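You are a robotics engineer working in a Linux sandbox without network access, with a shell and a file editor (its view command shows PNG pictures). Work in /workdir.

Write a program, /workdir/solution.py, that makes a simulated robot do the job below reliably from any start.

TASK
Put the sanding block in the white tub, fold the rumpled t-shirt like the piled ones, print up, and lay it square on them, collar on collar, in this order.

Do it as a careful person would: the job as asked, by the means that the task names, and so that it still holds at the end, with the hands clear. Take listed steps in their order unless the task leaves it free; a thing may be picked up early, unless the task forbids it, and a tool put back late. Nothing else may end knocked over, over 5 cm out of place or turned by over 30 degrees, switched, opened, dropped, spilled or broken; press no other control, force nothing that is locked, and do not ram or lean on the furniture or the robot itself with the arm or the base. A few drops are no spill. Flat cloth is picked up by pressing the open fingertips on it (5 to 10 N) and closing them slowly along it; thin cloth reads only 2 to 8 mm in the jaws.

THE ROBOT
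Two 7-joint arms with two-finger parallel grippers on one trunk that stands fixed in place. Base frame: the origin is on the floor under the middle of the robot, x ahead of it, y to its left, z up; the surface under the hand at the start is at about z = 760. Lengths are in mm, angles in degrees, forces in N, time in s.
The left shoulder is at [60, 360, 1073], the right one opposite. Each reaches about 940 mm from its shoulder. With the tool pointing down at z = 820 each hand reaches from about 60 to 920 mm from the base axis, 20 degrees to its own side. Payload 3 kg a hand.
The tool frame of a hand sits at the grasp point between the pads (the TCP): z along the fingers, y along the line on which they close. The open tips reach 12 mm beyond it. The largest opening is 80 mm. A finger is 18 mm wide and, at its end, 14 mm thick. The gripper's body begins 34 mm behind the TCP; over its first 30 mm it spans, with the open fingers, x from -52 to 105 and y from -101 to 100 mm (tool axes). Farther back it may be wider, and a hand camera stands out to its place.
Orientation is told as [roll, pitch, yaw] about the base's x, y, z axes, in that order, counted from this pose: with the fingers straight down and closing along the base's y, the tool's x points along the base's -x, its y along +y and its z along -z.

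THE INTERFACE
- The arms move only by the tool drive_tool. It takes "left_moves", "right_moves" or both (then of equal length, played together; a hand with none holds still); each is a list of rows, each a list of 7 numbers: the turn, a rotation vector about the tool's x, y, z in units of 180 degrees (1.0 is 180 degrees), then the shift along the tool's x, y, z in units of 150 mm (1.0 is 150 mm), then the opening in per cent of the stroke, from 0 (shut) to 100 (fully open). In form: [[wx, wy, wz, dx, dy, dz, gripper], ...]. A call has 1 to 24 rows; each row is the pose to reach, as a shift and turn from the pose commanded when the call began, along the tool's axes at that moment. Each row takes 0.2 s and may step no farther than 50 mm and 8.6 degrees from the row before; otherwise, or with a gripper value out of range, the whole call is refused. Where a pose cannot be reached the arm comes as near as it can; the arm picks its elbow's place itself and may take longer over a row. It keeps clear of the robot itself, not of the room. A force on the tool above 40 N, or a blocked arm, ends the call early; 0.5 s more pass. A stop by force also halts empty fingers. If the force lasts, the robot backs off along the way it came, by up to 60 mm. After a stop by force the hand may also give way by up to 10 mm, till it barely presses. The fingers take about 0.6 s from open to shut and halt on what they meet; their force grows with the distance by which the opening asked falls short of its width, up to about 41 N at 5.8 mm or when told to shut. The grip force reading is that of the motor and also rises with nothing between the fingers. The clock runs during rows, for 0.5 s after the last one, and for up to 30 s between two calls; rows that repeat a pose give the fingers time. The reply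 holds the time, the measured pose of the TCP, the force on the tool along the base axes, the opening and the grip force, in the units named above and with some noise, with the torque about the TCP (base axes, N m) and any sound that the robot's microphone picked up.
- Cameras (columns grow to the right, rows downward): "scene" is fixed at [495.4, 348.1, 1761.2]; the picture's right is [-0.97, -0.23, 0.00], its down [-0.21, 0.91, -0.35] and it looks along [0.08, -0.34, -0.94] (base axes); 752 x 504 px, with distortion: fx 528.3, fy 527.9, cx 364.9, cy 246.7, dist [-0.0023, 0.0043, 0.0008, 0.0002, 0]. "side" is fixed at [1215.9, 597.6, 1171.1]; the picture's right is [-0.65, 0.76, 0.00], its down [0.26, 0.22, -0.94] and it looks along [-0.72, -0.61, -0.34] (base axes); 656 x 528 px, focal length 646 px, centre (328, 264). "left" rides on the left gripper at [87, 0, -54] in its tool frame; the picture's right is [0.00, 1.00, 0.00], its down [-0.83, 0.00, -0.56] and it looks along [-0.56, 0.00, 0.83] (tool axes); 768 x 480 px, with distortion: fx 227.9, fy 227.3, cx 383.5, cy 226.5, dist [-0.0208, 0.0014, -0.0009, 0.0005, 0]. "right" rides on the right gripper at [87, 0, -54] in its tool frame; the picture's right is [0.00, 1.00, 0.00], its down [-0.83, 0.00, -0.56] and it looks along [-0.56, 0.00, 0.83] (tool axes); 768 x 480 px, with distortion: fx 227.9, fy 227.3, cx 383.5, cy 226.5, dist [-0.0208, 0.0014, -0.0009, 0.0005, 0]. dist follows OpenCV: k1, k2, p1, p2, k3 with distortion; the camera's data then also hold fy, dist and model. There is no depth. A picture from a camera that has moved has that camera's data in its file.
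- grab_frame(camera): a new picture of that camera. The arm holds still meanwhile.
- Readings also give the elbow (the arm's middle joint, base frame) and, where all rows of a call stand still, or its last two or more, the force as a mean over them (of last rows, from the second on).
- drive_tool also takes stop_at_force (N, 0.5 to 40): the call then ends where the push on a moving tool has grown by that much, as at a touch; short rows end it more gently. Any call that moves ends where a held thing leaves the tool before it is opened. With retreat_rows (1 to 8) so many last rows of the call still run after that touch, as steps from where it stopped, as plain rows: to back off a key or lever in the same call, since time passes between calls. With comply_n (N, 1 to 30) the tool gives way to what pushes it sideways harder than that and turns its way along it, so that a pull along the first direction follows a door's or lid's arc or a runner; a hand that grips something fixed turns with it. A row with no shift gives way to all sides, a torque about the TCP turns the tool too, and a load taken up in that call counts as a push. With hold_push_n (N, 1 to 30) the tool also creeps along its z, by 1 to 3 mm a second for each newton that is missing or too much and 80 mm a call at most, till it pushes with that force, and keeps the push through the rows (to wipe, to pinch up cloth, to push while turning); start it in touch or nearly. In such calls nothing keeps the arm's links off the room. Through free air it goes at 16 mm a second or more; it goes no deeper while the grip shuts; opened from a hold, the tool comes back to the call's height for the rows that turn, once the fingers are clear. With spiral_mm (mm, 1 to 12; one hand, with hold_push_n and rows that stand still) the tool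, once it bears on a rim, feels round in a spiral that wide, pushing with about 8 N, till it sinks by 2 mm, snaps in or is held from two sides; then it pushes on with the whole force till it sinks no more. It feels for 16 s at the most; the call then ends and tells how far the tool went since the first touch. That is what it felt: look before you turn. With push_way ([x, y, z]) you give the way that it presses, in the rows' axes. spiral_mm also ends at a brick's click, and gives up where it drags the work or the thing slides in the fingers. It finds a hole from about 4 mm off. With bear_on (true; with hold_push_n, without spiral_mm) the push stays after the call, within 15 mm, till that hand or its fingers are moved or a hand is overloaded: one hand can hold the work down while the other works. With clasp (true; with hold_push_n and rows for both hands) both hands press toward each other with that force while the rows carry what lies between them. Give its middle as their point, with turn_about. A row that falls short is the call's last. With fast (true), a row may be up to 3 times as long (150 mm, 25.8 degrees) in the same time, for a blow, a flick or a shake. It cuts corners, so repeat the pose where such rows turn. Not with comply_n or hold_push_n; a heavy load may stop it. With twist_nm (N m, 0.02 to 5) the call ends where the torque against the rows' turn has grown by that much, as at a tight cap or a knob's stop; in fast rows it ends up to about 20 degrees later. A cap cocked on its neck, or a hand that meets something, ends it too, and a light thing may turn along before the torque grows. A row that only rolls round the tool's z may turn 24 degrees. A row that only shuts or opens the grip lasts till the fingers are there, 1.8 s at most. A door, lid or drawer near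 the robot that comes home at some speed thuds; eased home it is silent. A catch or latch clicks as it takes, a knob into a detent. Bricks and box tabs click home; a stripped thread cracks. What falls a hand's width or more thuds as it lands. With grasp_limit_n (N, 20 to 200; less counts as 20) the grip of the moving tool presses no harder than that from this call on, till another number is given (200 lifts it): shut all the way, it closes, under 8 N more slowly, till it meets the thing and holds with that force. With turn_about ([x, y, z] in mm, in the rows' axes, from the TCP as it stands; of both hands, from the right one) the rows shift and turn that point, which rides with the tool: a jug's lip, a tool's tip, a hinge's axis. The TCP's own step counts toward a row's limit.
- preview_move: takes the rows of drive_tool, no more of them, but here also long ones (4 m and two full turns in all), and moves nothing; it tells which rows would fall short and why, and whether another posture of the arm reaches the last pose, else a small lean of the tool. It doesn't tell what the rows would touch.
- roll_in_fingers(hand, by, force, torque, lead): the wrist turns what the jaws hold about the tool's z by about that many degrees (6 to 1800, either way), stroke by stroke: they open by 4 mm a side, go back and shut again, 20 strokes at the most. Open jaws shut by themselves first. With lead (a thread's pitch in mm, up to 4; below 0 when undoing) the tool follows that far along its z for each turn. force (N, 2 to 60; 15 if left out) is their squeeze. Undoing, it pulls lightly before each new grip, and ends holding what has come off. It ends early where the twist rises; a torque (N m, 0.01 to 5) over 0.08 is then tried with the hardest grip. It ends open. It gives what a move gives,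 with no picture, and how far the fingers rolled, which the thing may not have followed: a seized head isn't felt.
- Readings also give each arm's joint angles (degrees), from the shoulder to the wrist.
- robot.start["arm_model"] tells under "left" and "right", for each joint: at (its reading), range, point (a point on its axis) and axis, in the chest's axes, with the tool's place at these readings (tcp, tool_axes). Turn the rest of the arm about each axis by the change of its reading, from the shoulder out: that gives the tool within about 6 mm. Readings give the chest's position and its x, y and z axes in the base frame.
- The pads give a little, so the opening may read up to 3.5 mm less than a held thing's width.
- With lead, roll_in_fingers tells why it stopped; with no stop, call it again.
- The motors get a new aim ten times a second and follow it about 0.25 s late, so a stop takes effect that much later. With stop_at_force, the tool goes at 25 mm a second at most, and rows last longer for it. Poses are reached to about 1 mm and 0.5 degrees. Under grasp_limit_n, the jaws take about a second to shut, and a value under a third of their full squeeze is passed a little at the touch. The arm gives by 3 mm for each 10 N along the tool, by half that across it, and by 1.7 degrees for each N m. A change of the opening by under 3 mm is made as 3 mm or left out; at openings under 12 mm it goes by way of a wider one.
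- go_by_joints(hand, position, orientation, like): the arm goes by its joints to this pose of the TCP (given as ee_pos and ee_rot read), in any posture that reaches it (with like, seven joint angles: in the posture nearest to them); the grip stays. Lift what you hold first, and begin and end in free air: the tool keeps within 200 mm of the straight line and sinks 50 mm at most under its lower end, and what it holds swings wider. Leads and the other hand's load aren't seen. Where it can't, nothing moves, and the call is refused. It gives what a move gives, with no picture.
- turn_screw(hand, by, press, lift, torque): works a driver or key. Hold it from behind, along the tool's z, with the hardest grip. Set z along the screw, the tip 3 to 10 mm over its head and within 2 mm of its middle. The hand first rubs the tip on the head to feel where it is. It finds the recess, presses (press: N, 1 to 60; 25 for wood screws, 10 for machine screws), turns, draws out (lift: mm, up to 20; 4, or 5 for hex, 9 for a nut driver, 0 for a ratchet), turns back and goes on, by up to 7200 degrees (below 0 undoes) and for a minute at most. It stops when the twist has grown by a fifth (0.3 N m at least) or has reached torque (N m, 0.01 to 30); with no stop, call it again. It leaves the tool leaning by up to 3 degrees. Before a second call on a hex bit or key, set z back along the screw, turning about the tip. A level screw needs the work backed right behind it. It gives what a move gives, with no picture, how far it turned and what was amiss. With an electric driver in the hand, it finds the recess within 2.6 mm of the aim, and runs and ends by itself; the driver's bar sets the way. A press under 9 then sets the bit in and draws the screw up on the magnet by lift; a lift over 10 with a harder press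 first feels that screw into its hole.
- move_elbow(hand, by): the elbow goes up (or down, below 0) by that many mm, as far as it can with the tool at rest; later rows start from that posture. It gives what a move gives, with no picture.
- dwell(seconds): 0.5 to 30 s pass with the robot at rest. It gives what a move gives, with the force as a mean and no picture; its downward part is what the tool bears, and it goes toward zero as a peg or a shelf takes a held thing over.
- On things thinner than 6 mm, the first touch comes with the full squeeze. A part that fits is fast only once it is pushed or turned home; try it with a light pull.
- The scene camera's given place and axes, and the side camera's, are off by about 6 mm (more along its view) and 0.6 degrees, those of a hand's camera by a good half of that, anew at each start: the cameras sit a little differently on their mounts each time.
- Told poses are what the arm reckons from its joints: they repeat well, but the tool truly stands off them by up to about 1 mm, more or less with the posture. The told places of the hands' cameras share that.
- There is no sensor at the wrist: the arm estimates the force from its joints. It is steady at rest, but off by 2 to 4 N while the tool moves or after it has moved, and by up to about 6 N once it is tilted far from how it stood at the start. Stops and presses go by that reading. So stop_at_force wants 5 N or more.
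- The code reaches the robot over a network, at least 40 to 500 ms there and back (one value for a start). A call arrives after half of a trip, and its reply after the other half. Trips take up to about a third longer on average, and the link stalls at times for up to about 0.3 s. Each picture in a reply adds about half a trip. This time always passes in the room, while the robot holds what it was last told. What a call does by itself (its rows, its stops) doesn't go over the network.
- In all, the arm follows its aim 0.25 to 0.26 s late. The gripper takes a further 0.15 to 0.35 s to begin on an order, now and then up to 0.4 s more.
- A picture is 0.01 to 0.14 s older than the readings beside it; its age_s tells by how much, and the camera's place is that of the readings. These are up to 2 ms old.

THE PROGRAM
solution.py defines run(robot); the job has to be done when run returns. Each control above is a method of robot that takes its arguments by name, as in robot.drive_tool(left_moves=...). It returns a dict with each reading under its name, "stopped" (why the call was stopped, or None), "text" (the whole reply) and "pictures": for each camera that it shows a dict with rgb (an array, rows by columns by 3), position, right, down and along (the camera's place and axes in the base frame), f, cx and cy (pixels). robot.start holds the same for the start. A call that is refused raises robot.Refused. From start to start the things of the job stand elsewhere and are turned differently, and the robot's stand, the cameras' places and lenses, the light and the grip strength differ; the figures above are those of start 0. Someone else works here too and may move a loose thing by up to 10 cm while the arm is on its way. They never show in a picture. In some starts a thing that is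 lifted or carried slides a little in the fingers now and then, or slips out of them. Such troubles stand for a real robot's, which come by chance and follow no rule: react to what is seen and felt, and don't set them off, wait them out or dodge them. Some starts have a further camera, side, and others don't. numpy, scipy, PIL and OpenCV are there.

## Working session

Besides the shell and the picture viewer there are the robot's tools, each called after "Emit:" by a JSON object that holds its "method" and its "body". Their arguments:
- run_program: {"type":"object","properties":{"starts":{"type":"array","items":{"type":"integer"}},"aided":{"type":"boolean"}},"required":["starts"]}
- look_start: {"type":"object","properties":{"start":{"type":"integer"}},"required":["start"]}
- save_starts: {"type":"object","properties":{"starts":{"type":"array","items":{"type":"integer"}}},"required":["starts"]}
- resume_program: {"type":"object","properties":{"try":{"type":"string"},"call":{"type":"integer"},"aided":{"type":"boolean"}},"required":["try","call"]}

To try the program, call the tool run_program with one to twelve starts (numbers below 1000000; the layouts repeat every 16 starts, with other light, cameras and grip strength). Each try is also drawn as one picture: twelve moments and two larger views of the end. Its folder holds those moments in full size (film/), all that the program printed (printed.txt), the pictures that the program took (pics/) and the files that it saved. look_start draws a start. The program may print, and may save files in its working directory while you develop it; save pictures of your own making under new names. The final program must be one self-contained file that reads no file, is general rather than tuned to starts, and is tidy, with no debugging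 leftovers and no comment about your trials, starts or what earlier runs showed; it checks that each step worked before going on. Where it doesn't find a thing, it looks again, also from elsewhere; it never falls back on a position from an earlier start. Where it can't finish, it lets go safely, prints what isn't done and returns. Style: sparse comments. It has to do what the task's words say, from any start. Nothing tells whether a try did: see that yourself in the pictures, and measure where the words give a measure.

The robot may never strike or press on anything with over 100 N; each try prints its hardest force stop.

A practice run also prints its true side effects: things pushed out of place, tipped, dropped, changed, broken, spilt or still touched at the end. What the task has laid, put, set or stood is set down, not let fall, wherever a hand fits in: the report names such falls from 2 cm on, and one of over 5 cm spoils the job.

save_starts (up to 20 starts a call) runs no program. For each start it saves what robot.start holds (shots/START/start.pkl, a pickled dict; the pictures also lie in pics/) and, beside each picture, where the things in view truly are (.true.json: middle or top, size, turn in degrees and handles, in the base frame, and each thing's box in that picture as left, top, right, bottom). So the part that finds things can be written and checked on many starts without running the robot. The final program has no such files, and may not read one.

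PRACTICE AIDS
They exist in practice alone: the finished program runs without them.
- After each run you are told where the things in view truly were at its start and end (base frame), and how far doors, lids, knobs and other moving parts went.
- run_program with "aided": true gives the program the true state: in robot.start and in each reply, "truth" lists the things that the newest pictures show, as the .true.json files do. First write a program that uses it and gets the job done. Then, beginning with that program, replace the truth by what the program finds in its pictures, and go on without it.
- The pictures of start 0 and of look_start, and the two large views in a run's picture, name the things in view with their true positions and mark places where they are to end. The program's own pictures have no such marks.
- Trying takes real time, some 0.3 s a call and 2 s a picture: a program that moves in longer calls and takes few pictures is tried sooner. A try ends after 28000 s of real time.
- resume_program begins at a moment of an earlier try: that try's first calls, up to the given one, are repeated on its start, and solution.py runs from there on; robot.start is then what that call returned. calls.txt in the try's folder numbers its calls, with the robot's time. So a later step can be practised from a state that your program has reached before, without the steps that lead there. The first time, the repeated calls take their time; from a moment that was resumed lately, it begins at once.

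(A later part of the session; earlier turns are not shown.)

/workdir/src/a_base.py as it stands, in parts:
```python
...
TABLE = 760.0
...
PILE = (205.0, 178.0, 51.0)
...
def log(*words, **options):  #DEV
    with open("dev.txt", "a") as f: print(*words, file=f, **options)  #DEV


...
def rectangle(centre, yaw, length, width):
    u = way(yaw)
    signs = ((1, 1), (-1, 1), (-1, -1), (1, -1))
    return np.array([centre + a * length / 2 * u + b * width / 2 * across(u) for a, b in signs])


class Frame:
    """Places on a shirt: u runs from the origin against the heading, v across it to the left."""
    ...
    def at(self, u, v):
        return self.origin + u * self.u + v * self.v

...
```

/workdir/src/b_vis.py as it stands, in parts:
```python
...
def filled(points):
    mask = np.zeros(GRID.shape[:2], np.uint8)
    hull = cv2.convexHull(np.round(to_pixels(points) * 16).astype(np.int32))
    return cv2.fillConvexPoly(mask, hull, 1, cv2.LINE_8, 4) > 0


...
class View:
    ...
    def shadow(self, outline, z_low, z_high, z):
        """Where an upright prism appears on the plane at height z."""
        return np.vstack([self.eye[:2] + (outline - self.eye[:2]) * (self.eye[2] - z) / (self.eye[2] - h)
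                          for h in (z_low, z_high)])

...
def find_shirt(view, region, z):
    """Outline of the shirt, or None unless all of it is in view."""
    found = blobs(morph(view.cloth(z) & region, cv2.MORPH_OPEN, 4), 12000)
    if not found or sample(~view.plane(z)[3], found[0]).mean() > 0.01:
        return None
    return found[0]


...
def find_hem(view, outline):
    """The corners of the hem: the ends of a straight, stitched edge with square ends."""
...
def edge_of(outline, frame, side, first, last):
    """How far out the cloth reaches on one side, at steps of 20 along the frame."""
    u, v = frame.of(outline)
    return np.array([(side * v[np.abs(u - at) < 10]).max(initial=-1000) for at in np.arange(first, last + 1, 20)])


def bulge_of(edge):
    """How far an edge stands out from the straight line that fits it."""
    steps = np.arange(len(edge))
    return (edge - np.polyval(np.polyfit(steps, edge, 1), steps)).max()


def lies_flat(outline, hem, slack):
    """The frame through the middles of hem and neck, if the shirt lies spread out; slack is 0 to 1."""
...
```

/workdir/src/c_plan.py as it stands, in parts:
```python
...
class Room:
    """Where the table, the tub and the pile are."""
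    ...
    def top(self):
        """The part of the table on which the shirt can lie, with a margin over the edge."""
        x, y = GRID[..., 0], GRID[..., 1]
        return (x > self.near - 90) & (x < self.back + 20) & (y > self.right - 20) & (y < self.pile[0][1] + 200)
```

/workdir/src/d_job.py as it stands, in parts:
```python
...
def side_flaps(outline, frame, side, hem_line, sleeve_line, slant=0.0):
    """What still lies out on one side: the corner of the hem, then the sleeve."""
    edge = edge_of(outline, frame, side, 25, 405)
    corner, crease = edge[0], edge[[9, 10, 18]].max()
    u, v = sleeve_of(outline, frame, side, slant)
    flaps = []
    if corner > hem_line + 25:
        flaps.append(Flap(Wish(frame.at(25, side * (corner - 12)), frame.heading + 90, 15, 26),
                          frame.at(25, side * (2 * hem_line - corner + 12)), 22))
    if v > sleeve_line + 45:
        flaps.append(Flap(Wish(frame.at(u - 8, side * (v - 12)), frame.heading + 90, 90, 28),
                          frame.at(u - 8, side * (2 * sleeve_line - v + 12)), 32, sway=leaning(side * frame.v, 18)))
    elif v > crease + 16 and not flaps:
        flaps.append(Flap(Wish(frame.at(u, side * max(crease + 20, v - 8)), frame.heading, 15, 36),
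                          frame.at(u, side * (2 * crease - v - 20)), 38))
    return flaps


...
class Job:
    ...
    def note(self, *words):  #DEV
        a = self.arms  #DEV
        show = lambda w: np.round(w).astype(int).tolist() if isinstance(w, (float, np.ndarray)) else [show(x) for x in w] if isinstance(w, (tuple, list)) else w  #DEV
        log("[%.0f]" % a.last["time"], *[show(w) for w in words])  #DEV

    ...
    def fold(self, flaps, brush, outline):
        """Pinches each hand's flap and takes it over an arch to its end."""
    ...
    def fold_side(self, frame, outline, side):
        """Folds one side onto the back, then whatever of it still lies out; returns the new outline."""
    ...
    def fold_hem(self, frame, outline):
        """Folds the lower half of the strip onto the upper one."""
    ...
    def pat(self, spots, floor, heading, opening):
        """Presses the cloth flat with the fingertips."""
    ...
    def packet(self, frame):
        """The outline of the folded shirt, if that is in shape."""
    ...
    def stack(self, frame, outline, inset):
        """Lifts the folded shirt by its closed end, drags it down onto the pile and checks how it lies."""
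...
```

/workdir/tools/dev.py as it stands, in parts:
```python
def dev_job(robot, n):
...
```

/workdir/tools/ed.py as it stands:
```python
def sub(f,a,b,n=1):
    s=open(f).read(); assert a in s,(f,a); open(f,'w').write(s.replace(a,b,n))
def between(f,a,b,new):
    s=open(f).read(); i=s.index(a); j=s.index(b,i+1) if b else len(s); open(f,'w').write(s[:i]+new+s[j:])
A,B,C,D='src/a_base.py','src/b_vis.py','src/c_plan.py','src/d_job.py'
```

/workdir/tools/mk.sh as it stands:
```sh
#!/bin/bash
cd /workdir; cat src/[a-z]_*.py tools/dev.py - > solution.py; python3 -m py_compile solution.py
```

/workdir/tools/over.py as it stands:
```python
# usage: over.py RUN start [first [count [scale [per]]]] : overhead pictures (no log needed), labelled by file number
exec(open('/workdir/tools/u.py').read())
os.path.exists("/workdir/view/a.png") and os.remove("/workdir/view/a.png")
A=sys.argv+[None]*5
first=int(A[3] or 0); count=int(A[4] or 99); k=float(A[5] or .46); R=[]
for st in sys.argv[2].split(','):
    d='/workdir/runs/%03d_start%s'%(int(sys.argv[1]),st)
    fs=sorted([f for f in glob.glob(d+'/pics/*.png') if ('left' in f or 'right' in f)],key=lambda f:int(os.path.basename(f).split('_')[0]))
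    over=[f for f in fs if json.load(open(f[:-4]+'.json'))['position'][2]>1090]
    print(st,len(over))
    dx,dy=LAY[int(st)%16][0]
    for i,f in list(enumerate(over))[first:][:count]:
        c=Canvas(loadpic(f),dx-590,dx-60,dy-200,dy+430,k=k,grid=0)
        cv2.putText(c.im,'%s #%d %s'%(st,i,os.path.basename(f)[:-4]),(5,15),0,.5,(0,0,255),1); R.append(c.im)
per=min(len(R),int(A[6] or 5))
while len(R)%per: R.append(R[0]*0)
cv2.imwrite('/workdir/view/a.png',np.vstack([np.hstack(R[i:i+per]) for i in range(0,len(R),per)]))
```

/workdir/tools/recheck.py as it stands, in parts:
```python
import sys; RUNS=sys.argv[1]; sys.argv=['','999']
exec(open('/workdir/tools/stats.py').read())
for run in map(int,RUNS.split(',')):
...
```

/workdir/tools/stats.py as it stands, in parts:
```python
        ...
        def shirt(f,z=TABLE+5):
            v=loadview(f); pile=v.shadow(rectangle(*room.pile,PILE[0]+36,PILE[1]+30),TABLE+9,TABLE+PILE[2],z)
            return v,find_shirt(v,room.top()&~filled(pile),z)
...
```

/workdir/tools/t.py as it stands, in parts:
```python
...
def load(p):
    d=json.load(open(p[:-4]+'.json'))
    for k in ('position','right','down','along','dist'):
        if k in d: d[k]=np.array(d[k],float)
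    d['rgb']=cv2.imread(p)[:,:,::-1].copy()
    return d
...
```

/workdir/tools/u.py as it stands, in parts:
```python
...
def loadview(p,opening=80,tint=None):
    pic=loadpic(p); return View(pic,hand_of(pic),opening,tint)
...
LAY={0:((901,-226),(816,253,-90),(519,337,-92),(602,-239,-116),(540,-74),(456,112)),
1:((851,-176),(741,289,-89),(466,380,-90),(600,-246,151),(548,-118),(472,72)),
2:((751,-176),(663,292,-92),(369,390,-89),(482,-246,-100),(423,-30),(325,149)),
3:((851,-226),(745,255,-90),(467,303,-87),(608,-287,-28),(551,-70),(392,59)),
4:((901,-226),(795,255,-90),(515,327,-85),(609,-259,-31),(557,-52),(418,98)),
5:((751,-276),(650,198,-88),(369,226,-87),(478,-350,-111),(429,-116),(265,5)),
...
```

```bash
cd /workdir && python3 - <<'E'
exec(open('tools/ed.py').read())
sub(D,"    elif v > crease + 16 and not flaps:","    elif not flaps and (v > crease + 16 or bulge_of(edge[10:19]) > 10):")
E
python3 - <<'E'
import sys; sys.argv=['','999']
exec(open('/workdir/tools/stats.py').read())
d='/workdir/runs/062_start244'; st=244; dd,t,p=LAY[st%16][:3]
room=Room((dd[0]-548,dd[1]-342,dd[0]),(np.array(t[:2],float),t[2]),(np.array(p[:2],float)-[11,3],p[2]+90),None)
v=loadview(d+'/pics/101_right.png'); z=TABLE+5
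pile=v.shadow(rectangle(*room.pile,PILE[0]+36,PILE[1]+30),TABLE+9,TABLE+PILE[2],z); o=find_shirt(v,room.top()&~filled(pile),z)
fr=lies_flat(o,find_hem(v,o),0); print(fr.origin,fr.heading,edge_of(o,fr,-1,25,405).round())
E
cat > /tmp/r.py <<'E'

@guarded
def run(robot):
    job = dev_job(robot, 4)
    frame = Frame(np.array([FX, FY]), FH)
    _, outline = job.shirt()
    flaps = side_flaps(outline, frame, -1, 88, 113)
    job.note("flaps", len(flaps), edge_of(outline, frame, -1, 25, 405))
    job.fold({"right": flaps[-1]}, 20 * frame.v, outline)
    _, outline = job.shirt()
    job.note("after", len(side_flaps(outline, frame, -1, 88, 113)), edge_of(outline, frame, -1, 25, 405))
    outline = job.fold_side(frame, outline, 1)
    job.pat([frame.at(u, 0) for u in (360, 325, 290, 255)], TABLE + 8, frame.heading, 72)
    job.fold_hem(frame, outline)
    job.stack(frame, job.packet(frame), 22)
E
```

```text
[ 748.9 -158.2] 2.9225086421640913 [153. 157. 156. 156. 155. 154. 154. 154. 153. 152. 151. 151. 180. 185. 186. 184. 175. 164. 151. 112.]
```

```bash
cd /workdir && sed -i 's/FX, FY/748.9, -158.2/; s/FH/2.92/' /tmp/r.py && tools/mk.sh < /tmp/r.py
```

```text
(no output)
```

Emit:
{"method": "resume_program", "body": {"try": "062_start244", "call": 91}}

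```text
start 244: the program ran to its end; ended at 359 s after 87 calls; force stops 1, the hardest at 40 N; side effects: none; picture: runs/063_start244/film.png
truly, at the start (base frame, mm): sanding block middle [609.0, -259.0, 774.0], turned -31.0 degrees; shirt tub top [795.0, 255.0, 764.0], turned -90.0 degrees; yellow t-shirt middle [488.0, 35.0, 792.0], its own corners (two of the hem, then the upper outer ends) [[412.0, 14.0, 761.0], [481.0, 37.0, 761.0], [557.0, -51.0, 761.0], [418.0, 99.0, 761.0]], the middle of its top edge [574.0, 30.0, 765.0], 21% lying open; folded yellow t-shirt middle [514.0, 327.0, 800.0], turned -85.0 degrees; folded yellow t-shirt middle [516.0, 321.0, 779.0], turned -88.0 degrees; shirt pile board middle [514.0, 322.0, 764.0], turned -86.0 degrees; white tub middle [795.0, 255.0, 800.0], turned -90.0 degrees; drying box door middle [901.0, -226.0, 887.0], turned to 0.0 degrees (shut 0.0, open 110.0); paint cup middle [820.0, 450.0, 790.0], turned -90.0 degrees; drying box knob middle [894.0, -404.0, 840.0], turned to -35.0 degrees (shut -35.0, open 35.0)
truly, at the end (base frame, mm): sanding block middle [818.0, 255.0, 778.0], turned -1.0 degrees; shirt tub top [795.0, 255.0, 764.0], turned -90.0 degrees; yellow t-shirt middle [503.0, 323.0, 823.0], its own corners (two of the hem, then the upper outer ends) [[595.0, 364.0, 814.0], [580.0, 295.0, 821.0], [524.0, 299.0, 824.0], [511.0, 386.0, 826.0]], the middle of its top edge [627.0, 332.0, 812.0], 30% lying open; folded yellow t-shirt middle [514.0, 327.0, 800.0], turned -85.0 degrees; folded yellow t-shirt middle [516.0, 321.0, 779.0], turned -88.0 degrees; shirt pile board middle [514.0, 322.0, 764.0], turned -86.0 degrees; white tub middle [795.0, 255.0, 800.0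], turned -90.0 degrees
truly, parts that move: drying box door turns from 0 (shut) to 110 (open) degrees: 0 at the start, 0 to 0 on the way, 0 at the end; drying box knob turns from -35 (shut) to 35 (open) degrees: -35 at the start, -35 to -35 on the way, -35 at the end; press screw turns from 0 (shut) to 1620 (open) degrees: 0 at the start, 0 to 0 on the way, 0 at the end; kitchen scale tare button slides from 0 (shut) to 2 (open) mm: -0 at the start, -0 to -0 on the way, -0 at the end; press ram slides from 0 (shut) to 36 (open) mm: 0 at the start, 0 to 0 on the way, 0 at the end; press plate slides from 0 (shut) to 14 (open) mm: -0 at the start, -0 to -0 on the way, -0 at the end; drying box fan turns from 0 (shut) to 360 (open) degrees: 0 at the start, 0 to 0 on the way, 0 at the end
```

```bash
cd /workdir; cat runs/063_start244/dev.txt; python3 - <<'E'
import pickle,numpy as np
f=open('/workdir/runs/063_start244/log.pkl','rb'); L=[]
try:
    while True: L.append(pickle.load(f))
except EOFError: pass
for i,(n,kw,r) in enumerate(L):
    if r.get('stopped') or (i+1<len(L) and L[i+1][2].get('stopped')) or (i+2<len(L) and L[i+2][2].get('stopped')):
        print(i,n,r['time'],r.get('stopped'),[ (np.round(r[h+'_ee_pos']).tolist(),np.round(r[h+'_ee_rot']).tolist(),r[h+'_contact_force'],r[h+'_joint angles']) for h in ('left','right')])
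E
```

```text
[182] flaps 1 [79, 80, 81, 83, 86, 87, 88, 89, 90, 91, 93, 94, 98, 107, 120, 120, 109, 107, 108, 106]
w0.06 [187] shift [1, -5]
[191] pinched r[440,-308,772,-87,0,0] w1.5
[193] folded r[437,-257,798,-87,0,0] w1.5
[205] after 0 [79, 80, 81, 83, 86, 87, 88, 89, 90, 91, 93, 94, 94, 97, 100, 103, 104, 106, 108, 106]
[205] edge [146, 147, 150, 153, 154, 157, 158, 159, 162, 163, 174, 187, 204, 205, 204, 199, 190, 177, 126, 87] [415, 3]
{r 20>-10 ~2} w0.02 w0.02 [213] shift [0, 0] [0, -1]
[218] pinched l[718,-26,774,3,0,0] w0.0 r[404,-2,774,3,0,0] w5.3
[223] pinched l[717,-35,774,3,0,0] w4.0 r[404,-2,774,3,0,0] w5.3
[226] folded l[722,-119,779,3,-4,-6] w3.8 r[409,-118,789,3,0,0] w4.4
[241] edge [72, 73, 76, 77, 78, 81, 86, 89, 92, 93, 96, 97, 98, 101, 102, 103, 104, 107, 108, 86] [415, 18]
[249] patted None r[495,-171,815,3,0,0] w72.0
{m13} w0.06 w0.02 [258] shift [-1, 5] [0, 0]
[262] pinched l[755,-96,778,-57,-17,-7] w3.0 r[750,-219,776,93,0,4] w3.4
[269] folded l[399,-113,810,-57,-15,-1] w3.0 r[418,-237,810,93,0,0] w3.2
[282] packet 196 217 [[97, 95, 96, 97, 98, 99, 98, 101, 101], [91, 92, 93, 96, 98, 102, 103, 105, 105]]
[286] pile [[504, 327], 4]
w0.04 w0.04 [292] shift [0, 3] [-3, -1]
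[296] pinched l[532,-92,781,-87,0,5] w8.9 r[540,-240,780,93,0,5] w7.0
[312] laid l[443,398,844,-89,0,0] w8.4 r[447,251,844,91,0,0] w6.7
{rise} {l 137>0 ~226} {rise} {l 139>0 ~220} [350] patted None l[542,370,868,2,0,0] w29.4
match 0.98 [355] on pile [-20, 4, 0] 121 [86, 91, 90, 89, 89, 90, 91, 92, 93, 92]
match 0.98 [359] on pile [-18, 6, -3] 121 [105, 106, 105, 104, 101, 99, 98, 97, 96, 93]Traceback (most recent call last):
  File "<stdin>", line 8, in <module>
KeyError: 'time'
```

```bash
cd /workdir && python3 tools/over.py 63 244 0 8 .6 4; python3 tools/stats.py 63
```

```text
244 8
244 found pile [-11,1,-1] | shift -5 turn -4.2 width 192 ends 112 -122 out L 2 R 13 bulge [2,1] print ['[-20,4,0]', '[-20,6,0]']
[-10.7, 0.7, -1.5, -4.5, -4.2, 192.4, 111.6, -122.2, 2.3, 12.6] [0.0, 0.0, 0.0, 0.0, 0.0, 0.0, 0.0, 0.0, 0.0, 0.0]
```

View /workdir/view/a.png

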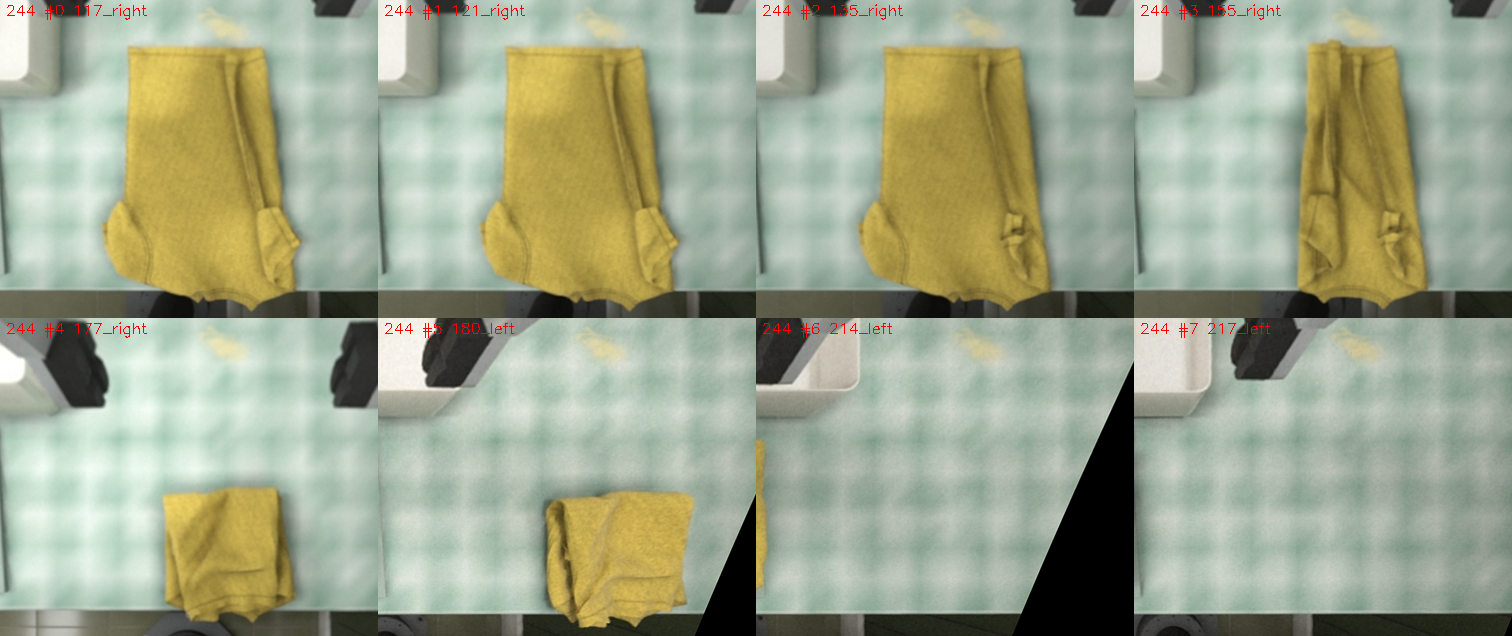

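```bash
cd /workdir && cat > tools/trace.py <<'E'
import pickle,sys,numpy as np
f=open(sys.argv[1]+'/log.pkl','rb'); L=[]
try:
    while True: L.append(pickle.load(f))
except EOFError: pass
t0,t1=float(sys.argv[2]),float(sys.argv[3]); H=sys.argv[4].split(',') if len(sys.argv)>4 else ['left']
r_=lambda x:str(np.round(x).astype(int).tolist()).replace(' ','')
for i,(n,kw,r) in enumerate(L):
    if 'time' in r and t0<=r['time']<=t1 and n!='grab_frame':
        print(i,n,r['time'],*[f"{h[0]} p{r_(r[h+'_ee_pos'])} r{r_(r[h+'_ee_rot'])} f{r_(r[h+'_contact_force'])} q{r_(r[h+'_joint angles'])} e{r_(r[h+'_elbow'])}" for h in H], (r.get('stopped') or '')[:150], 'like'+r_(kw['like']) if 'like' in kw else '')
E
python3 tools/trace.py runs/063_start244 285 352 left
```

```text
53 drive_tool 285.7 l p[544,323,1100] r[0,20,0] f[-1,0,1] q[0,0,4,111,1,88,3] e[145,355,1388]  
55 drive_tool 290.0 l p[531,-74,909] r[-5,0,-87] f[1,0,0] q[22,30,22,103,-10,53,-40] e[257,246,1308]  
56 drive_tool 291.6 l p[531,-94,843] r[-5,0,-87] f[-1,1,2] q[21,40,25,99,-16,48,-34] e[290,233,1267]  
59 drive_tool 293.5 l p[533,-91,783] r[-5,0,-87] f[-1,1,4] q[23,46,22,98,-19,43,-34] e[307,223,1236]  
60 drive_tool 296.3 l p[532,-92,781] r[-5,0,-87] f[-2,0,8] q[23,47,22,98,-19,43,-34] e[308,222,1235]  
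61 drive_tool 297.7 l p[521,-94,838] r[0,0,-87] f[0,1,2] q[24,38,22,104,-20,42,-30] e[278,229,1277]  
62 drive_tool 303.9 l p[549,179,1082] r[0,0,-88] f[-1,1,1] q[-73,32,103,121,-33,70,-44] e[181,481,1351]  
63 drive_tool 307.1 l p[622,401,1086] r[0,0,-88] f[-1,1,2] q[-83,39,94,111,-40,76,-64] e[165,545,1321]  
64 move_elbow 308.5 l p[622,401,1086] r[0,0,-88] f[-3,0,1] q[-82,13,82,113,-14,66,-83] e[152,428,1379]  
65 drive_tool 311.9 l p[443,398,844] r[0,0,-89] f[-2,2,4] q[-85,9,74,158,-24,21,-77] e[145,424,1382]  
66 drive_tool 318.2 l p[443,398,844] r[0,0,-89] f[0,1,2] q[-84,9,73,158,-24,21,-77] e[146,422,1382]  
67 drive_tool 319.8 l p[415,397,894] r[0,0,-89] f[0,0,-1] q[-131,23,117,162,-37,34,-69] e[59,474,1379]  
68 drive_tool 320.9 l p[415,417,910] r[0,0,-89] f[-2,0,3] q[-134,27,118,161,-39,40,-70] e[35,491,1371]  
69 drive_tool 322.6 l p[414,418,1090] r[0,0,-89] f[-2,1,2] q[-138,50,137,147,-32,75,-69] e[-52,537,1324]  
70 drive_tool 324.3 l p[416,417,910] r[0,0,-89] f[-2,1,2] q[-131,30,114,160,-43,41,-68] e[33,505,1364]  
71 drive_tool 328.0 l p[423,367,910] r[0,0,2] f[0,1,0] q[-137,20,131,161,-27,35,20] e[60,446,1388]  
72 drive_tool 329.7 l p[423,367,1090] r[0,0,2] f[0,3,2] q[-133,46,139,147,-30,73,26] e[-27,532,1337]  
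73 go_by_joints 335.8 l p[423,367,1089] r[0,0,1] f[-1,2,3] q[-1,-34,0,149,0,66,0] e[-49,357,1381]  like[-1,-34,0,149,0,65,0]
74 drive_tool 337.2 l p[423,367,911] r[0,0,1] f[1,1,0] q[-1,-14,0,162,0,32,0] e[62,360,1400]  
75 drive_tool 338.2 l p[422,367,903] r[0,0,2] f[-1,2,3] q[-1,-13,0,163,0,30,1] e[69,360,1399]  
76 drive_tool 342.8 l p[462,368,835] r[0,0,1] f[-1,1,5] q[-3,6,2,156,-1,18,1] e[174,363,1379]  
77 drive_tool 347.4 l p[543,370,867] r[0,0,1] f[0,0,2] q[-4,10,2,141,0,29,0] e[197,365,1370]  
78 drive_tool 349.5 l p[542,370,868] r[0,0,2] f[-1,1,2] q[-3,10,2,141,-1,29,1] e[195,365,1370]  
79 drive_tool 351.1 l p[542,370,908] r[0,0,2] f[-2,0,1] q[-3,4,2,141,0,35,1] e[166,363,1382]  
```

```bash
cd /workdir && python3 - <<'E'
import pickle,numpy as np
f=open('/workdir/runs/063_start244/log.pkl','rb'); L=[]
try:
    while True: L.append(pickle.load(f))
except EOFError: pass
for i,(n,kw,r) in enumerate(L):
    if r.get('stopped'): print(i,n,r.get('time'),r['stopped'])
for i in (65,66,67):
    print(i,{k:(len(v) if 'moves' in k else v) for k,v in L[i][1].items()}); print(L[i][2]['text'][:1500]); print()
E
python3 tools/trace.py runs/063_start244 300 322 right
```

```text
8 drive_tool 190.8 stopped in row 4 (right hand): the force on the tool passed its limit at 40 N (the readings are from after the stop); the commanded pose is now the measured one
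65 {'left_moves': 14, 'right_moves': 14}
time: 311.9
left_ee_pos: [442.6, 397.6, 843.8]
left_ee_rot: [0.2, -0.1, -88.6]
left_contact_force: [-1.8, 1.5, 4.0]
left_wrist_torque: [-0.2, -0.15, 0.2]
left_width: 8.4
left_grasp_force: 26.0
left_joint angles: [-84.7, 8.8, 73.6, 158.2, -24.1, 20.9, -77.2]
left_elbow: [145.1, 424.1, 1382.0]
right_ee_pos: [447.4, 251.4, 844.4]
right_ee_rot: [-0.4, -0.3, 91.5]
right_contact_force: [1.3, -0.7, 0.5]
right_wrist_torque: [0.25, 0.04, 0.17]
right_width: 6.7
right_grasp_force: 26.3
right_joint angles: [46.5, 47.5, 14.3, 82.8, -13.8, 51.0, -26.5]
right_elbow: [242.9, -138.2, 1227.9]
left joints allow a turn about the tool's z of: [160.0, -210.0]
right joints allow a turn about the tool's z of: [130.0, -200.0]
chest position: [-0.1, -0.4, 1073.0]
chest axes: [[1.0, 0.0, 0.0002], [0.0, 1.0, 0.0003], [-0.0002, -0.0003, 1.0]]
stops so far: 1, the hardest at 40 N

66 {'left_moves': 1, 'right_moves': 1}
time: 318.2
left_ee_pos: [443.1, 398.3, 843.6]
left_ee_rot: [0.0, 0.4, -88.6]
left_contact_force: [-0.5, 0.7, 1.8]
left_mean force: [-0.65, 0.63, 1.89]
left_wrist_torque: [-0.1, 0.03, 0.18]
left_width: 32.5
left_grasp_force: 0.1
left_joint angles: [-84.0, 8.6, 73.0, 158.1, -24.5, 21.1, -76.6]
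left_elbow: [146.1, 422.0, 1381.9]
right_ee_pos: [447.0, 252.1, 842.7]
right_ee_rot: [0.0, -0.1, 91.5]
right_contact_force: [1.7, -1.4, -1.3]
right_mean force: [1.5, -1.77, -0.18]
right_wrist_torque: [0.12, 0.19, 0.23]
right_width: 31.5
right_grasp_force: 0.1
right_joint angles: [46.5, 47.9, 14.4, 82.3, -13.6, 51.4, -26.6]
right_elbow: [243.2, -136.9, 1226.2]
left joints allow a turn about the tool's z of: [160.0, -210.0]
right joints allow a turn about the tool's z of: [130.0, -200.0]
chest position: [0.0, -0.1, 1073.0]
chest axes: [[1.0, 0.0, 0.0], [0.0, 1.0, 0.0], [0.0, 0.0, 1.0]]
stops so far: 1, the hardest at 40 N

67 {'left_moves': 5, 'right_moves': 5}
time: 319.8
left_ee_pos: [415.1, 397.4, 893.6]
left_ee_rot: [0.2, -0.1, -88.6]
left_contact_force: [0.3, 0.4, -0.8]
left_wrist_torque: [-0.12, 0.09, 0.08]
left_width: 32.5
left_grasp_force: 0.1
left_joint angles: [-130.6, 22.6, 116.8, 161.8, -37.1, 34.3, -68.7]
left_elbow: [59.0, 474.0, 1378.9]
right_ee_pos: [420.3, 250.7, 893.7]
right_ee_rot: [-0.5, -0.2, 91.4]
right_contact_force: [2.4, -1.6, -0.8]
right_wrist_torque: [0.3, 0.12, 0.23]
right_width: 31.5
right_grasp_force: 0.0
right_joint angles: [46.9, 40.3, 15.7, 87.7, -13.0, 53.3, -24.7]
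right_elbow: [225.0, -150.9, 1263.0]
left joints allow a turn about the tool's z of: [160.0, -200.0]
right joints allow a turn about the tool's z of: [160.0, -200.0]
chest position: [0.0, -0.2, 1073.0]
chest axes: [[1.0, 0.0001, 0.0], [-0.0001, 1.0, 0.0001], [0.0, -0.0001, 1.0]]
stops so far: 1, the hardest at 40 N

62 drive_tool 303.9 r p[554,34,1083] r[0,0,92] f[2,-2,-2] q[26,14,14,98,-4,68,-51] e[192,-273,1359]  
63 drive_tool 307.1 r p[627,255,1087] r[-14,-14,93] f[2,1,-2] q[40,49,14,49,-12,63,-40] e[269,-156,1218]  
64 move_elbow 308.5 r p[627,255,1087] r[-14,-14,93] f[2,1,-2] q[40,49,14,49,-12,63,-40] e[269,-156,1218]  
65 drive_tool 311.9 r p[447,251,844] r[0,0,92] f[1,-1,0] q[46,48,14,83,-14,51,-26] e[243,-138,1228]  
66 drive_tool 318.2 r p[447,252,843] r[0,0,92] f[2,-1,-1] q[46,48,14,82,-14,51,-27] e[243,-137,1226]  
67 drive_tool 319.8 r p[420,251,894] r[0,0,91] f[2,-2,-1] q[47,40,16,88,-13,53,-25] e[225,-151,1263]  
68 drive_tool 320.9 r p[421,231,911] r[0,0,92] f[0,0,-1] q[45,36,16,92,-12,53,-26] e[220,-167,1282]  
```

```bash
cd /workdir && sed -n 1,260p src/b_vis.py
```

```text
# Seeing. Pictures are mapped onto horizontal planes, in a grid whose rows run along x.

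CELL = 2.0
ORIGIN = np.array([100.0, -760.0])
GRID = ORIGIN + CELL * np.indices((500, 720)).transpose(1, 2, 0)


def to_mm(pixels):
    return ORIGIN + CELL * np.asarray(pixels, float).reshape(-1, 2)[:, ::-1]


def to_pixels(points):
    return ((np.asarray(points, float) - ORIGIN) / CELL)[..., ::-1]


def sample(layer, points):
    uv = to_pixels(np.reshape(points, (-1, 1, 2))).astype(np.float32)
    values = cv2.remap(layer.astype(np.float32), uv[..., 0], uv[..., 1], cv2.INTER_LINEAR)
    return values.reshape(np.shape(points)[:-1])


def filled(points):
    mask = np.zeros(GRID.shape[:2], np.uint8)
    hull = cv2.convexHull(np.round(to_pixels(points) * 16).astype(np.int32))
    return cv2.fillConvexPoly(mask, hull, 1, cv2.LINE_8, 4) > 0


def morph(mask, operation, diameter):
    n = 2 * int(diameter / CELL / 2) + 1
    return cv2.morphologyEx(mask.astype(np.uint8), operation, cv2.getStructuringElement(cv2.MORPH_ELLIPSE, (n, n))) > 0


def blobs(mask, least):
    """Outlines of the patches of at least that area, largest first."""
    found = cv2.findContours(mask.astype(np.uint8), cv2.RETR_EXTERNAL, cv2.CHAIN_APPROX_NONE)[0]
    return sorted((o for o in map(to_mm, found) if area(o) >= least), key=area, reverse=True)


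def area(outline):
    return cv2.contourArea(outline.astype(np.float32))


def inside(outline):
    mask = np.zeros(GRID.shape[:2], np.uint8)
    return cv2.fillPoly(mask, [np.round(to_pixels(outline)).astype(np.int32)], 1) > 0


def bounding(outline):
    """Centre, yaw of the long side, length and width of the smallest rectangle."""
    centre, (a, b), yaw = cv2.minAreaRect(outline.astype(np.float32))
    return np.array(centre), yaw + 90 * (b > a), max(a, b), min(a, b)


def corners_of(box):
    return np.array(list(itertools.product(*box)), float)


class View:
    """A picture of a hand camera, with its colours measured against the tablecloth."""

    def __init__(self, picture, hand, opening, tint=None):
        self.picture = picture
        self.eye = np.asarray(picture["position"], float)
        rgb = cv2.GaussianBlur(picture["rgb"].astype(np.float32), (0, 0), 0.6) + 6
        seen = np.ones(rgb.shape[:2], np.uint8)
        own = [((-55, 36), (-104, 104), (-45, -32))]
        for side in (1, -1):
            own.append(((-13, 13), side * (opening / 2 + np.array([-3, 22])), (-15, 15)))
            own.append(((-16, 18), side * (opening / 2 + np.array([2, 42])), (-40, -12)))
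        for box in own:
            uv = self.project(hand[:3] + corners_of(box) @ axes(hand).T, bent=False)
            cv2.fillConvexPoly(seen, cv2.convexHull(uv.astype(np.int32)), 0)
        red, yellow = np.log(rgb[..., 0] / rgb[..., 1]), np.log(rgb[..., 1] / rgb[..., 2])
        self.image = np.dstack([red, yellow, rgb[..., :2].max(-1), seen])
        self.planes = {}
        red, yellow, light, seen = self.plane(TABLE)
        pale = seen & (np.abs(yellow) < 0.3) & (np.abs(red) < 0.3) & (GRID[..., 1] > -450) & (GRID[..., 0] < 750)
        pale &= (light > 0.6 * np.percentile(light[pale], 95)) & (light < 252)
        self.tint = tint or (np.median(red[pale]), np.median(yellow[pale]))
        self.image = (self.image - [*self.tint, 0, 0]) / [1, 1, np.median(light[pale]), 1]
        self.planes = {}

    def project(self, points, bent=True):
        c = self.picture
        d = points - self.eye
        depth = np.maximum(d @ c["along"], 1.0)
        x, y = d @ c["right"] / depth, d @ c["down"] / depth
        if bent:
            k1, k2, p1, p2, k3 = c.get("dist", np.zeros(5))
            r2 = np.minimum(x * x + y * y, 5.0)
            k = 1 + r2 * (k1 + r2 * (k2 + r2 * k3))
            x, y = x * k + 2 * p1 * x * y + p2 * (r2 + 2 * x * x), y * k + p1 * (r2 + 2 * y * y) + 2 * p2 * x * y
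        return np.stack([c["cx"] + c["f"] * x, c["cy"] + c.get("fy", c["f"]) * y], -1)

    def plane(self, z):
        """Redness, yellowness, brightness and visibility of the plane at height z."""
        if z not in self.planes:
            uv = self.project(np.dstack([GRID, np.full(GRID.shape[:2], z)])).clip(-1e4, 1e4).astype(np.float32)
            top = cv2.remap(self.image.astype(np.float32), uv[..., 0], uv[..., 1], cv2.INTER_LINEAR)
            self.planes[z] = top[..., 0], top[..., 1], top[..., 2], top[..., 3] > 0.99
        return self.planes[z]

    def cloth(self, z):
        red, yellow, light, seen = self.plane(z)
        plain = seen & (yellow > 0.4) & (yellow > 1.5 * red) & (light > 0.2)
        printed = (yellow > 0.25) | (red > 0.25)
        return plain | printed & morph(plain, cv2.MORPH_CLOSE, 50)

    def berries(self, z):
        red, yellow, light, seen = self.plane(z)
        return seen & (red > 0.36) & (red > 0.75 * yellow) & (light > 0.4)

    def shadow(self, outline, z_low, z_high, z):
        """Where an upright prism appears on the plane at height z."""
        return np.vstack([self.eye[:2] + (outline - self.eye[:2]) * (self.eye[2] - z) / (self.eye[2] - h)
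                          for h in (z_low, z_high)])

    def fit_box(self, mask, known, size, centre, yaw, taper=0.0):
        """Fits a box that stands on the table to a mask at the height of its top."""
        top = TABLE + size[2]
        gain = np.where(mask, 1, -1) * known

        def covered(q):
            foot = rectangle(q[:2], q[2], size[0] - taper, size[1] - taper)
            return filled(np.vstack([rectangle(q[:2], q[2], *size[:2]), self.shadow(foot, TABLE, TABLE, top)]))

        best = np.array([*centre, yaw])
        score = gain[covered(best)].sum()
        for step in (16, 8, 4, 2, 1):
            better = True
            while better:
                better = False
                for move in np.vstack([np.eye(3), -np.eye(3)]) * [1, 1, 100 / size[0]] * step:
                    new = gain[covered(best + move)].sum()
                    if new > score:
                        best, score, better = best + move, new, True
        model = covered(best) & known
        match = (model & mask).sum() / max((model | mask & known).sum(), 1)
        return best[:2], best[2], match * min(1.0, known[covered(best)].mean() / 0.6)


def find_table(view):
    """The table's near edge, its right end and the front of what stands at its back."""
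    _, _, light, seen = view.plane(TABLE)
    light = np.ma.array(light, mask=~seen)
    x, y = GRID[:, 0, 0], GRID[0, :, 1]

    def rise(profile, places):
        jump = (profile[8:] - profile[:-8]).filled(0)
        k = np.convolve(jump, np.hanning(7), "same").argmax()
        return places[k + 4] if jump[k] > 0.12 else None

    near = rise(np.ma.median(light[x < 560][:, np.abs(y) < 350], axis=1), x)
    if near is None:
        return None
    right = rise(np.ma.median(light[(x > near + 20) & (x < near + 280)][:, y < -350], axis=0), y)
    if right is None:
        return None
    dark = morph(light.filled(1) < 0.42, cv2.MORPH_OPEN, 6) & (GRID[..., 0] > near + 350)
    dark = dark[:, (y > right + 100) & (y < right + 600)]
    if dark.any(0).sum() < 20:
        return None
    return near, right, np.percentile(x[dark.argmax(0)][dark.any(0)], 25)


def find_tub(view, region):
    """Centre and yaw of the tub, which is whiter than the tablecloth."""
    red, yellow, light, seen = view.plane(TABLE + TUB[2])
    known = seen & (red < 0.3) & (yellow < 0.4)
    fits = []
    for level in (0.075, 0.055, 0.1):
        white = known & region & (cv2.GaussianBlur(red, (0, 0), 2) > level) & (yellow < 0.2) & (light > 0.35)
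        white = morph(morph(morph(white, cv2.MORPH_OPEN, 14), cv2.MORPH_CLOSE, 14), cv2.MORPH_OPEN, 50)
        for outline in blobs(white, 25000)[:4]:
            centre, yaw, length, _ = bounding(outline)
            if length < 480:
                fits += [view.fit_box(inside(outline), known, TUB, centre, yaw + turn, 30) for turn in (0, 90)]
        if any(f[2] > 0.92 for f in fits):
            break
    best = max(fits, key=lambda f: f[2], default=None)
    if best: log("tubfit %.2f" % best[2], end=" ")  #DEV
    return best[:2] if best and best[2] > 0.82 else None


def find_pile(view, region):
    """Centre of the pile and the direction of its collars."""
    z = TABLE + PILE[2]
    fits = []
    for outline in blobs(morph(view.cloth(z) & region, cv2.MORPH_OPEN, 14), 25000):
        berries = view.berries(z) & inside(outline)
        centre, yaw, length, width = bounding(outline)
        if berries.sum() * CELL ** 2 > 300 and area(outline) > 0.8 * length * width:
            fit = max((view.fit_box(inside(outline), view.plane(z)[3], PILE, centre, yaw + turn, 16) for turn in (0, 90)),
                      key=lambda f: f[2])
            away = (fit[0] - GRID[berries].mean(0)) @ way(fit[1])
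            fits.append((fit[0], wrap(fit[1] + 180 * (away < 0)), fit[2]))
    best = max(fits, key=lambda f: f[2], default=None)
    return best[:2] if best and best[2] > 0.85 else None


def find_block(view, region):
    """Centre, yaw and size of the block as it lies, flat or on its side."""
    fits = []
    for size in (BLOCK, (BLOCK[0], BLOCK[2], BLOCK[1])):
        red, yellow, light, seen = view.plane(TABLE + size[2])
        red, yellow = cv2.GaussianBlur(red, (0, 0), 1), cv2.GaussianBlur(yellow, (0, 0), 1)
        cork = seen & (red > 0.15) & (yellow > 0.13) & (yellow < 1.7 * red) & (light > 0.15)
        for outline in blobs(morph(cork, cv2.MORPH_OPEN, 12), 1500):
            centre, yaw, length, _ = bounding(outline)
            if length < 150 and region[inside(outline)].mean() > 0.5 and np.median(red[inside(outline)]) > 0.23:
                fit = max((view.fit_box(inside(outline), seen, size, centre, yaw + turn) for turn in (0, 90)),
                          key=lambda f: f[2])
                fits.append((fit[0], fit[1], size, fit[2] - 0.08 * (size != BLOCK)))
    best = max(fits, key=lambda f: f[3], default=None)
    return best[:3] if best and best[3] > 0.68 else None


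def find_shirt(view, region, z):
    """Outline of the shirt, or None unless all of it is in view."""
    found = blobs(morph(view.cloth(z) & region, cv2.MORPH_OPEN, 4), 12000)
    if not found or sample(~view.plane(z)[3], found[0]).mean() > 0.01:
        return None
    return found[0]


def tips_of(outline, turn):
    """Two points far apart, left one first: at turn 0 the farthest, else the one farthest ahead and an end."""
    hull = cv2.convexHull(outline.astype(np.float32))[:, 0].astype(float)
    spans = np.linalg.norm(hull[:, None] - hull, axis=2)
    i = hull[:, 0].argmax() if turn else spans.max(1).argmax()
    j = spans[i].argmax()
    if turn == 2:
        other = max(hull[:, 1].argmin(), hull[:, 1].argmax(), key=lambda k: spans[j, k])
        j = other if spans[i, other] > 200 else j
    return sorted((hull[i], hull[j]), key=lambda p: -p[1])


def middle_of(outline):
    depth = cv2.distanceTransform(inside(outline).astype(np.uint8), cv2.DIST_L2, 3)
    return GRID[np.unravel_index(depth.argmax(), depth.shape)]


def grip_point(outline, tip, depth):
    """A point that far inside the cloth from a tip, and the direction in which the tip points."""
    near = GRID[inside(outline) & (np.linalg.norm(GRID - tip, axis=2) < 2 * depth + 6)]
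    out = unit(tip - near.mean(0))
    return tip - depth * out, out


def even(outline, spacing=3.0):
    """The outline at even steps, counter-clockwise."""
    ring = np.vstack([outline, outline[:1]])
    if cv2.contourArea(outline.astype(np.float32), True) < 0:
        ring = ring[::-1]
    run = np.r_[0, np.cumsum(np.linalg.norm(np.diff(ring, axis=0), axis=1))]
    at = np.arange(0, run[-1], spacing)
    return np.stack([np.interp(at, run, ring[:, k]) for k in (0, 1)], 1)
```

```bash
cd /workdir && sed -n 260,400p src/b_vis.py | sed -n '1,28p;78,140p'; for f in $(grep -l "held thing left" runs/*/printed.txt); do d=$(dirname $f); echo $d $(grep -c "held thing" $f) $(grep -n dwell $d/calls.txt | head -3 | cut -d: -f2 | tr '\n' ';'); done
```

```text
def find_hem(view, outline):
    """The corners of the hem: the ends of a straight, stitched edge with square ends."""
    ring = even(outline)
    n = len(ring)
    light = np.log(view.plane(TABLE + 5)[2] + 0.05)
    before, after = ring - np.roll(ring, 10, 0), np.roll(ring, -10, 0) - ring
    bend = wrap(np.degrees(np.arctan2(after[:, 1], after[:, 0]) - np.arctan2(before[:, 1], before[:, 0])))
    peaks = [i for i in range(n) if bend[i] > 30 and bend[i] >= bend[np.arange(i - 6, i + 7) % n].max()]
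    best = None
    for i, j in itertools.permutations(peaks, 2):
        a, b = ring[i], ring[j]
        count = (j - i) % n
        if not 225 < gap(a, b) < 335 or count * 3 > 1.3 * gap(a, b):
            continue
        edge = ring[(i + np.arange(count)) % n]
        inward = across(unit(b - a))
        bow = np.abs((edge - a) @ inward).max()
        slant = [abs(wrap(angle_of(ring[k % n] - c) - angle_of(inward))) for k, c in ((i - 28, a), (j + 28, b))]
        profile = np.array([np.median(sample(light, edge[6:-6] + inward * d)) for d in range(5, 28, 2)])
        stitch = np.median(profile) - profile[1:7].min()
        cost = bow / 12 + sum(slant) / 35 + abs(gap(a, b) - 303) / 35 - min(stitch, 0.1) / 0.05
        if best is None or cost < best[0]:
            best = cost, a, b
    if best: log("hemcost %.1f" % best[0], end=" ")  #DEV
    return best[1:] if best and best[0] < 3.0 else None


def sleeve_tip(outline, frame, side):
    u, v = sleeve_of(outline, frame, side, 0.3)
    return frame.at(u, side * v)


def find_shift(view, xy, floor, outline):
    """How far the cloth around a place lies from its outline, or None if it is not there."""
    cloth, seen = view.cloth(floor + 5), view.plane(floor + 5)[3]
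    near = seen & (np.linalg.norm(GRID - xy, axis=2) < (14 if outline is None else 45))
    if outline is None or not near.any():
        return None if near.any() and cloth[near].mean() < 0.12 else np.zeros(2)
    expected, (rows, columns) = inside(outline), np.nonzero(near)
    wrong, *shift = min(((cloth[near] != expected[rows - a, columns - b]).mean() + 0.006 * np.hypot(a, b), a, b)
                        for a, b in itertools.product(range(-7, 8), repeat=2))
    log("w%.2f" % wrong, end=" ")  #DEV
    return 0.65 * CELL * np.array(shift) if wrong < 0.2 else None


def toward_cloth(view, xy, floor):
    near = view.cloth(floor + 5) & (np.linalg.norm(GRID - xy, axis=2) < 45)
    return unit(GRID[near].mean(0) - xy) if near.any() else np.zeros(2)


def print_shift(before, after, pile):
    """How far along and across, and how much turned, the print on top lies from the pile's own."""
    def print_of(view, height, turn, border):
        frame = Frame(pile[0], pile[1] + turn)
        u, v = np.meshgrid(np.arange(-50 - border, 71 + border, CELL), np.arange(-76 - border, 77 + border, CELL), indexing="ij")
        return cv2.GaussianBlur(sample(view.berries(TABLE + height), frame.at(u[..., None], v[..., None])), (0, 0), 3)

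    pattern = print_of(before, PILE[2], 0, 0)
    fits = [(cv2.minMaxLoc(cv2.matchTemplate(print_of(after, PILE[2] + 24, turn, 40), pattern, cv2.TM_CCOEFF_NORMED)), turn)
            for turn in range(-18, 19, 3)]
    (_, match, _, (column, row)), turn = max(fits, key=lambda f: f[0][1])
    log("match %.2f" % match, end=" ")  #DEV
    return (CELL * row - 40, CELL * column - 40, turn) if match > 0.55 else None
runs/019_start5 1
runs/023_start15 1
runs/030_start5 1
runs/040_start36 1
runs/043_start39 3 16 25.9 s dwell;30 51.4 s dwell;43 73.8 s dwell;
runs/045_start39 1 16 25.9 s dwell;30 51.4 s dwell;43 73.8 s dwell;
runs/046_start51 1 10 15.9 s dwell;
runs/057_start7 1 13 24.4 s dwell;
runs/058_start201 1 9 12.6 s dwell;21 31.8 s dwell;
runs/058_start203 2 28 54.4 s dwell;42 81.8 s dwell;
runs/058_start211 1 127 235.9 s dwell;441 860.6 s dwell;476 922.2 s dwell;
runs/060_start227 1 12 19.5 s dwell;
runs/062_start234 3 11 15.9 s dwell;26 42.7 s dwell;39 63.8 s dwell;
runs/062_start236 1 12 21.7 s dwell;
runs/062_start237 1 12 21.1 s dwell;
runs/062_start240 1 26 50.8 s dwell;
```

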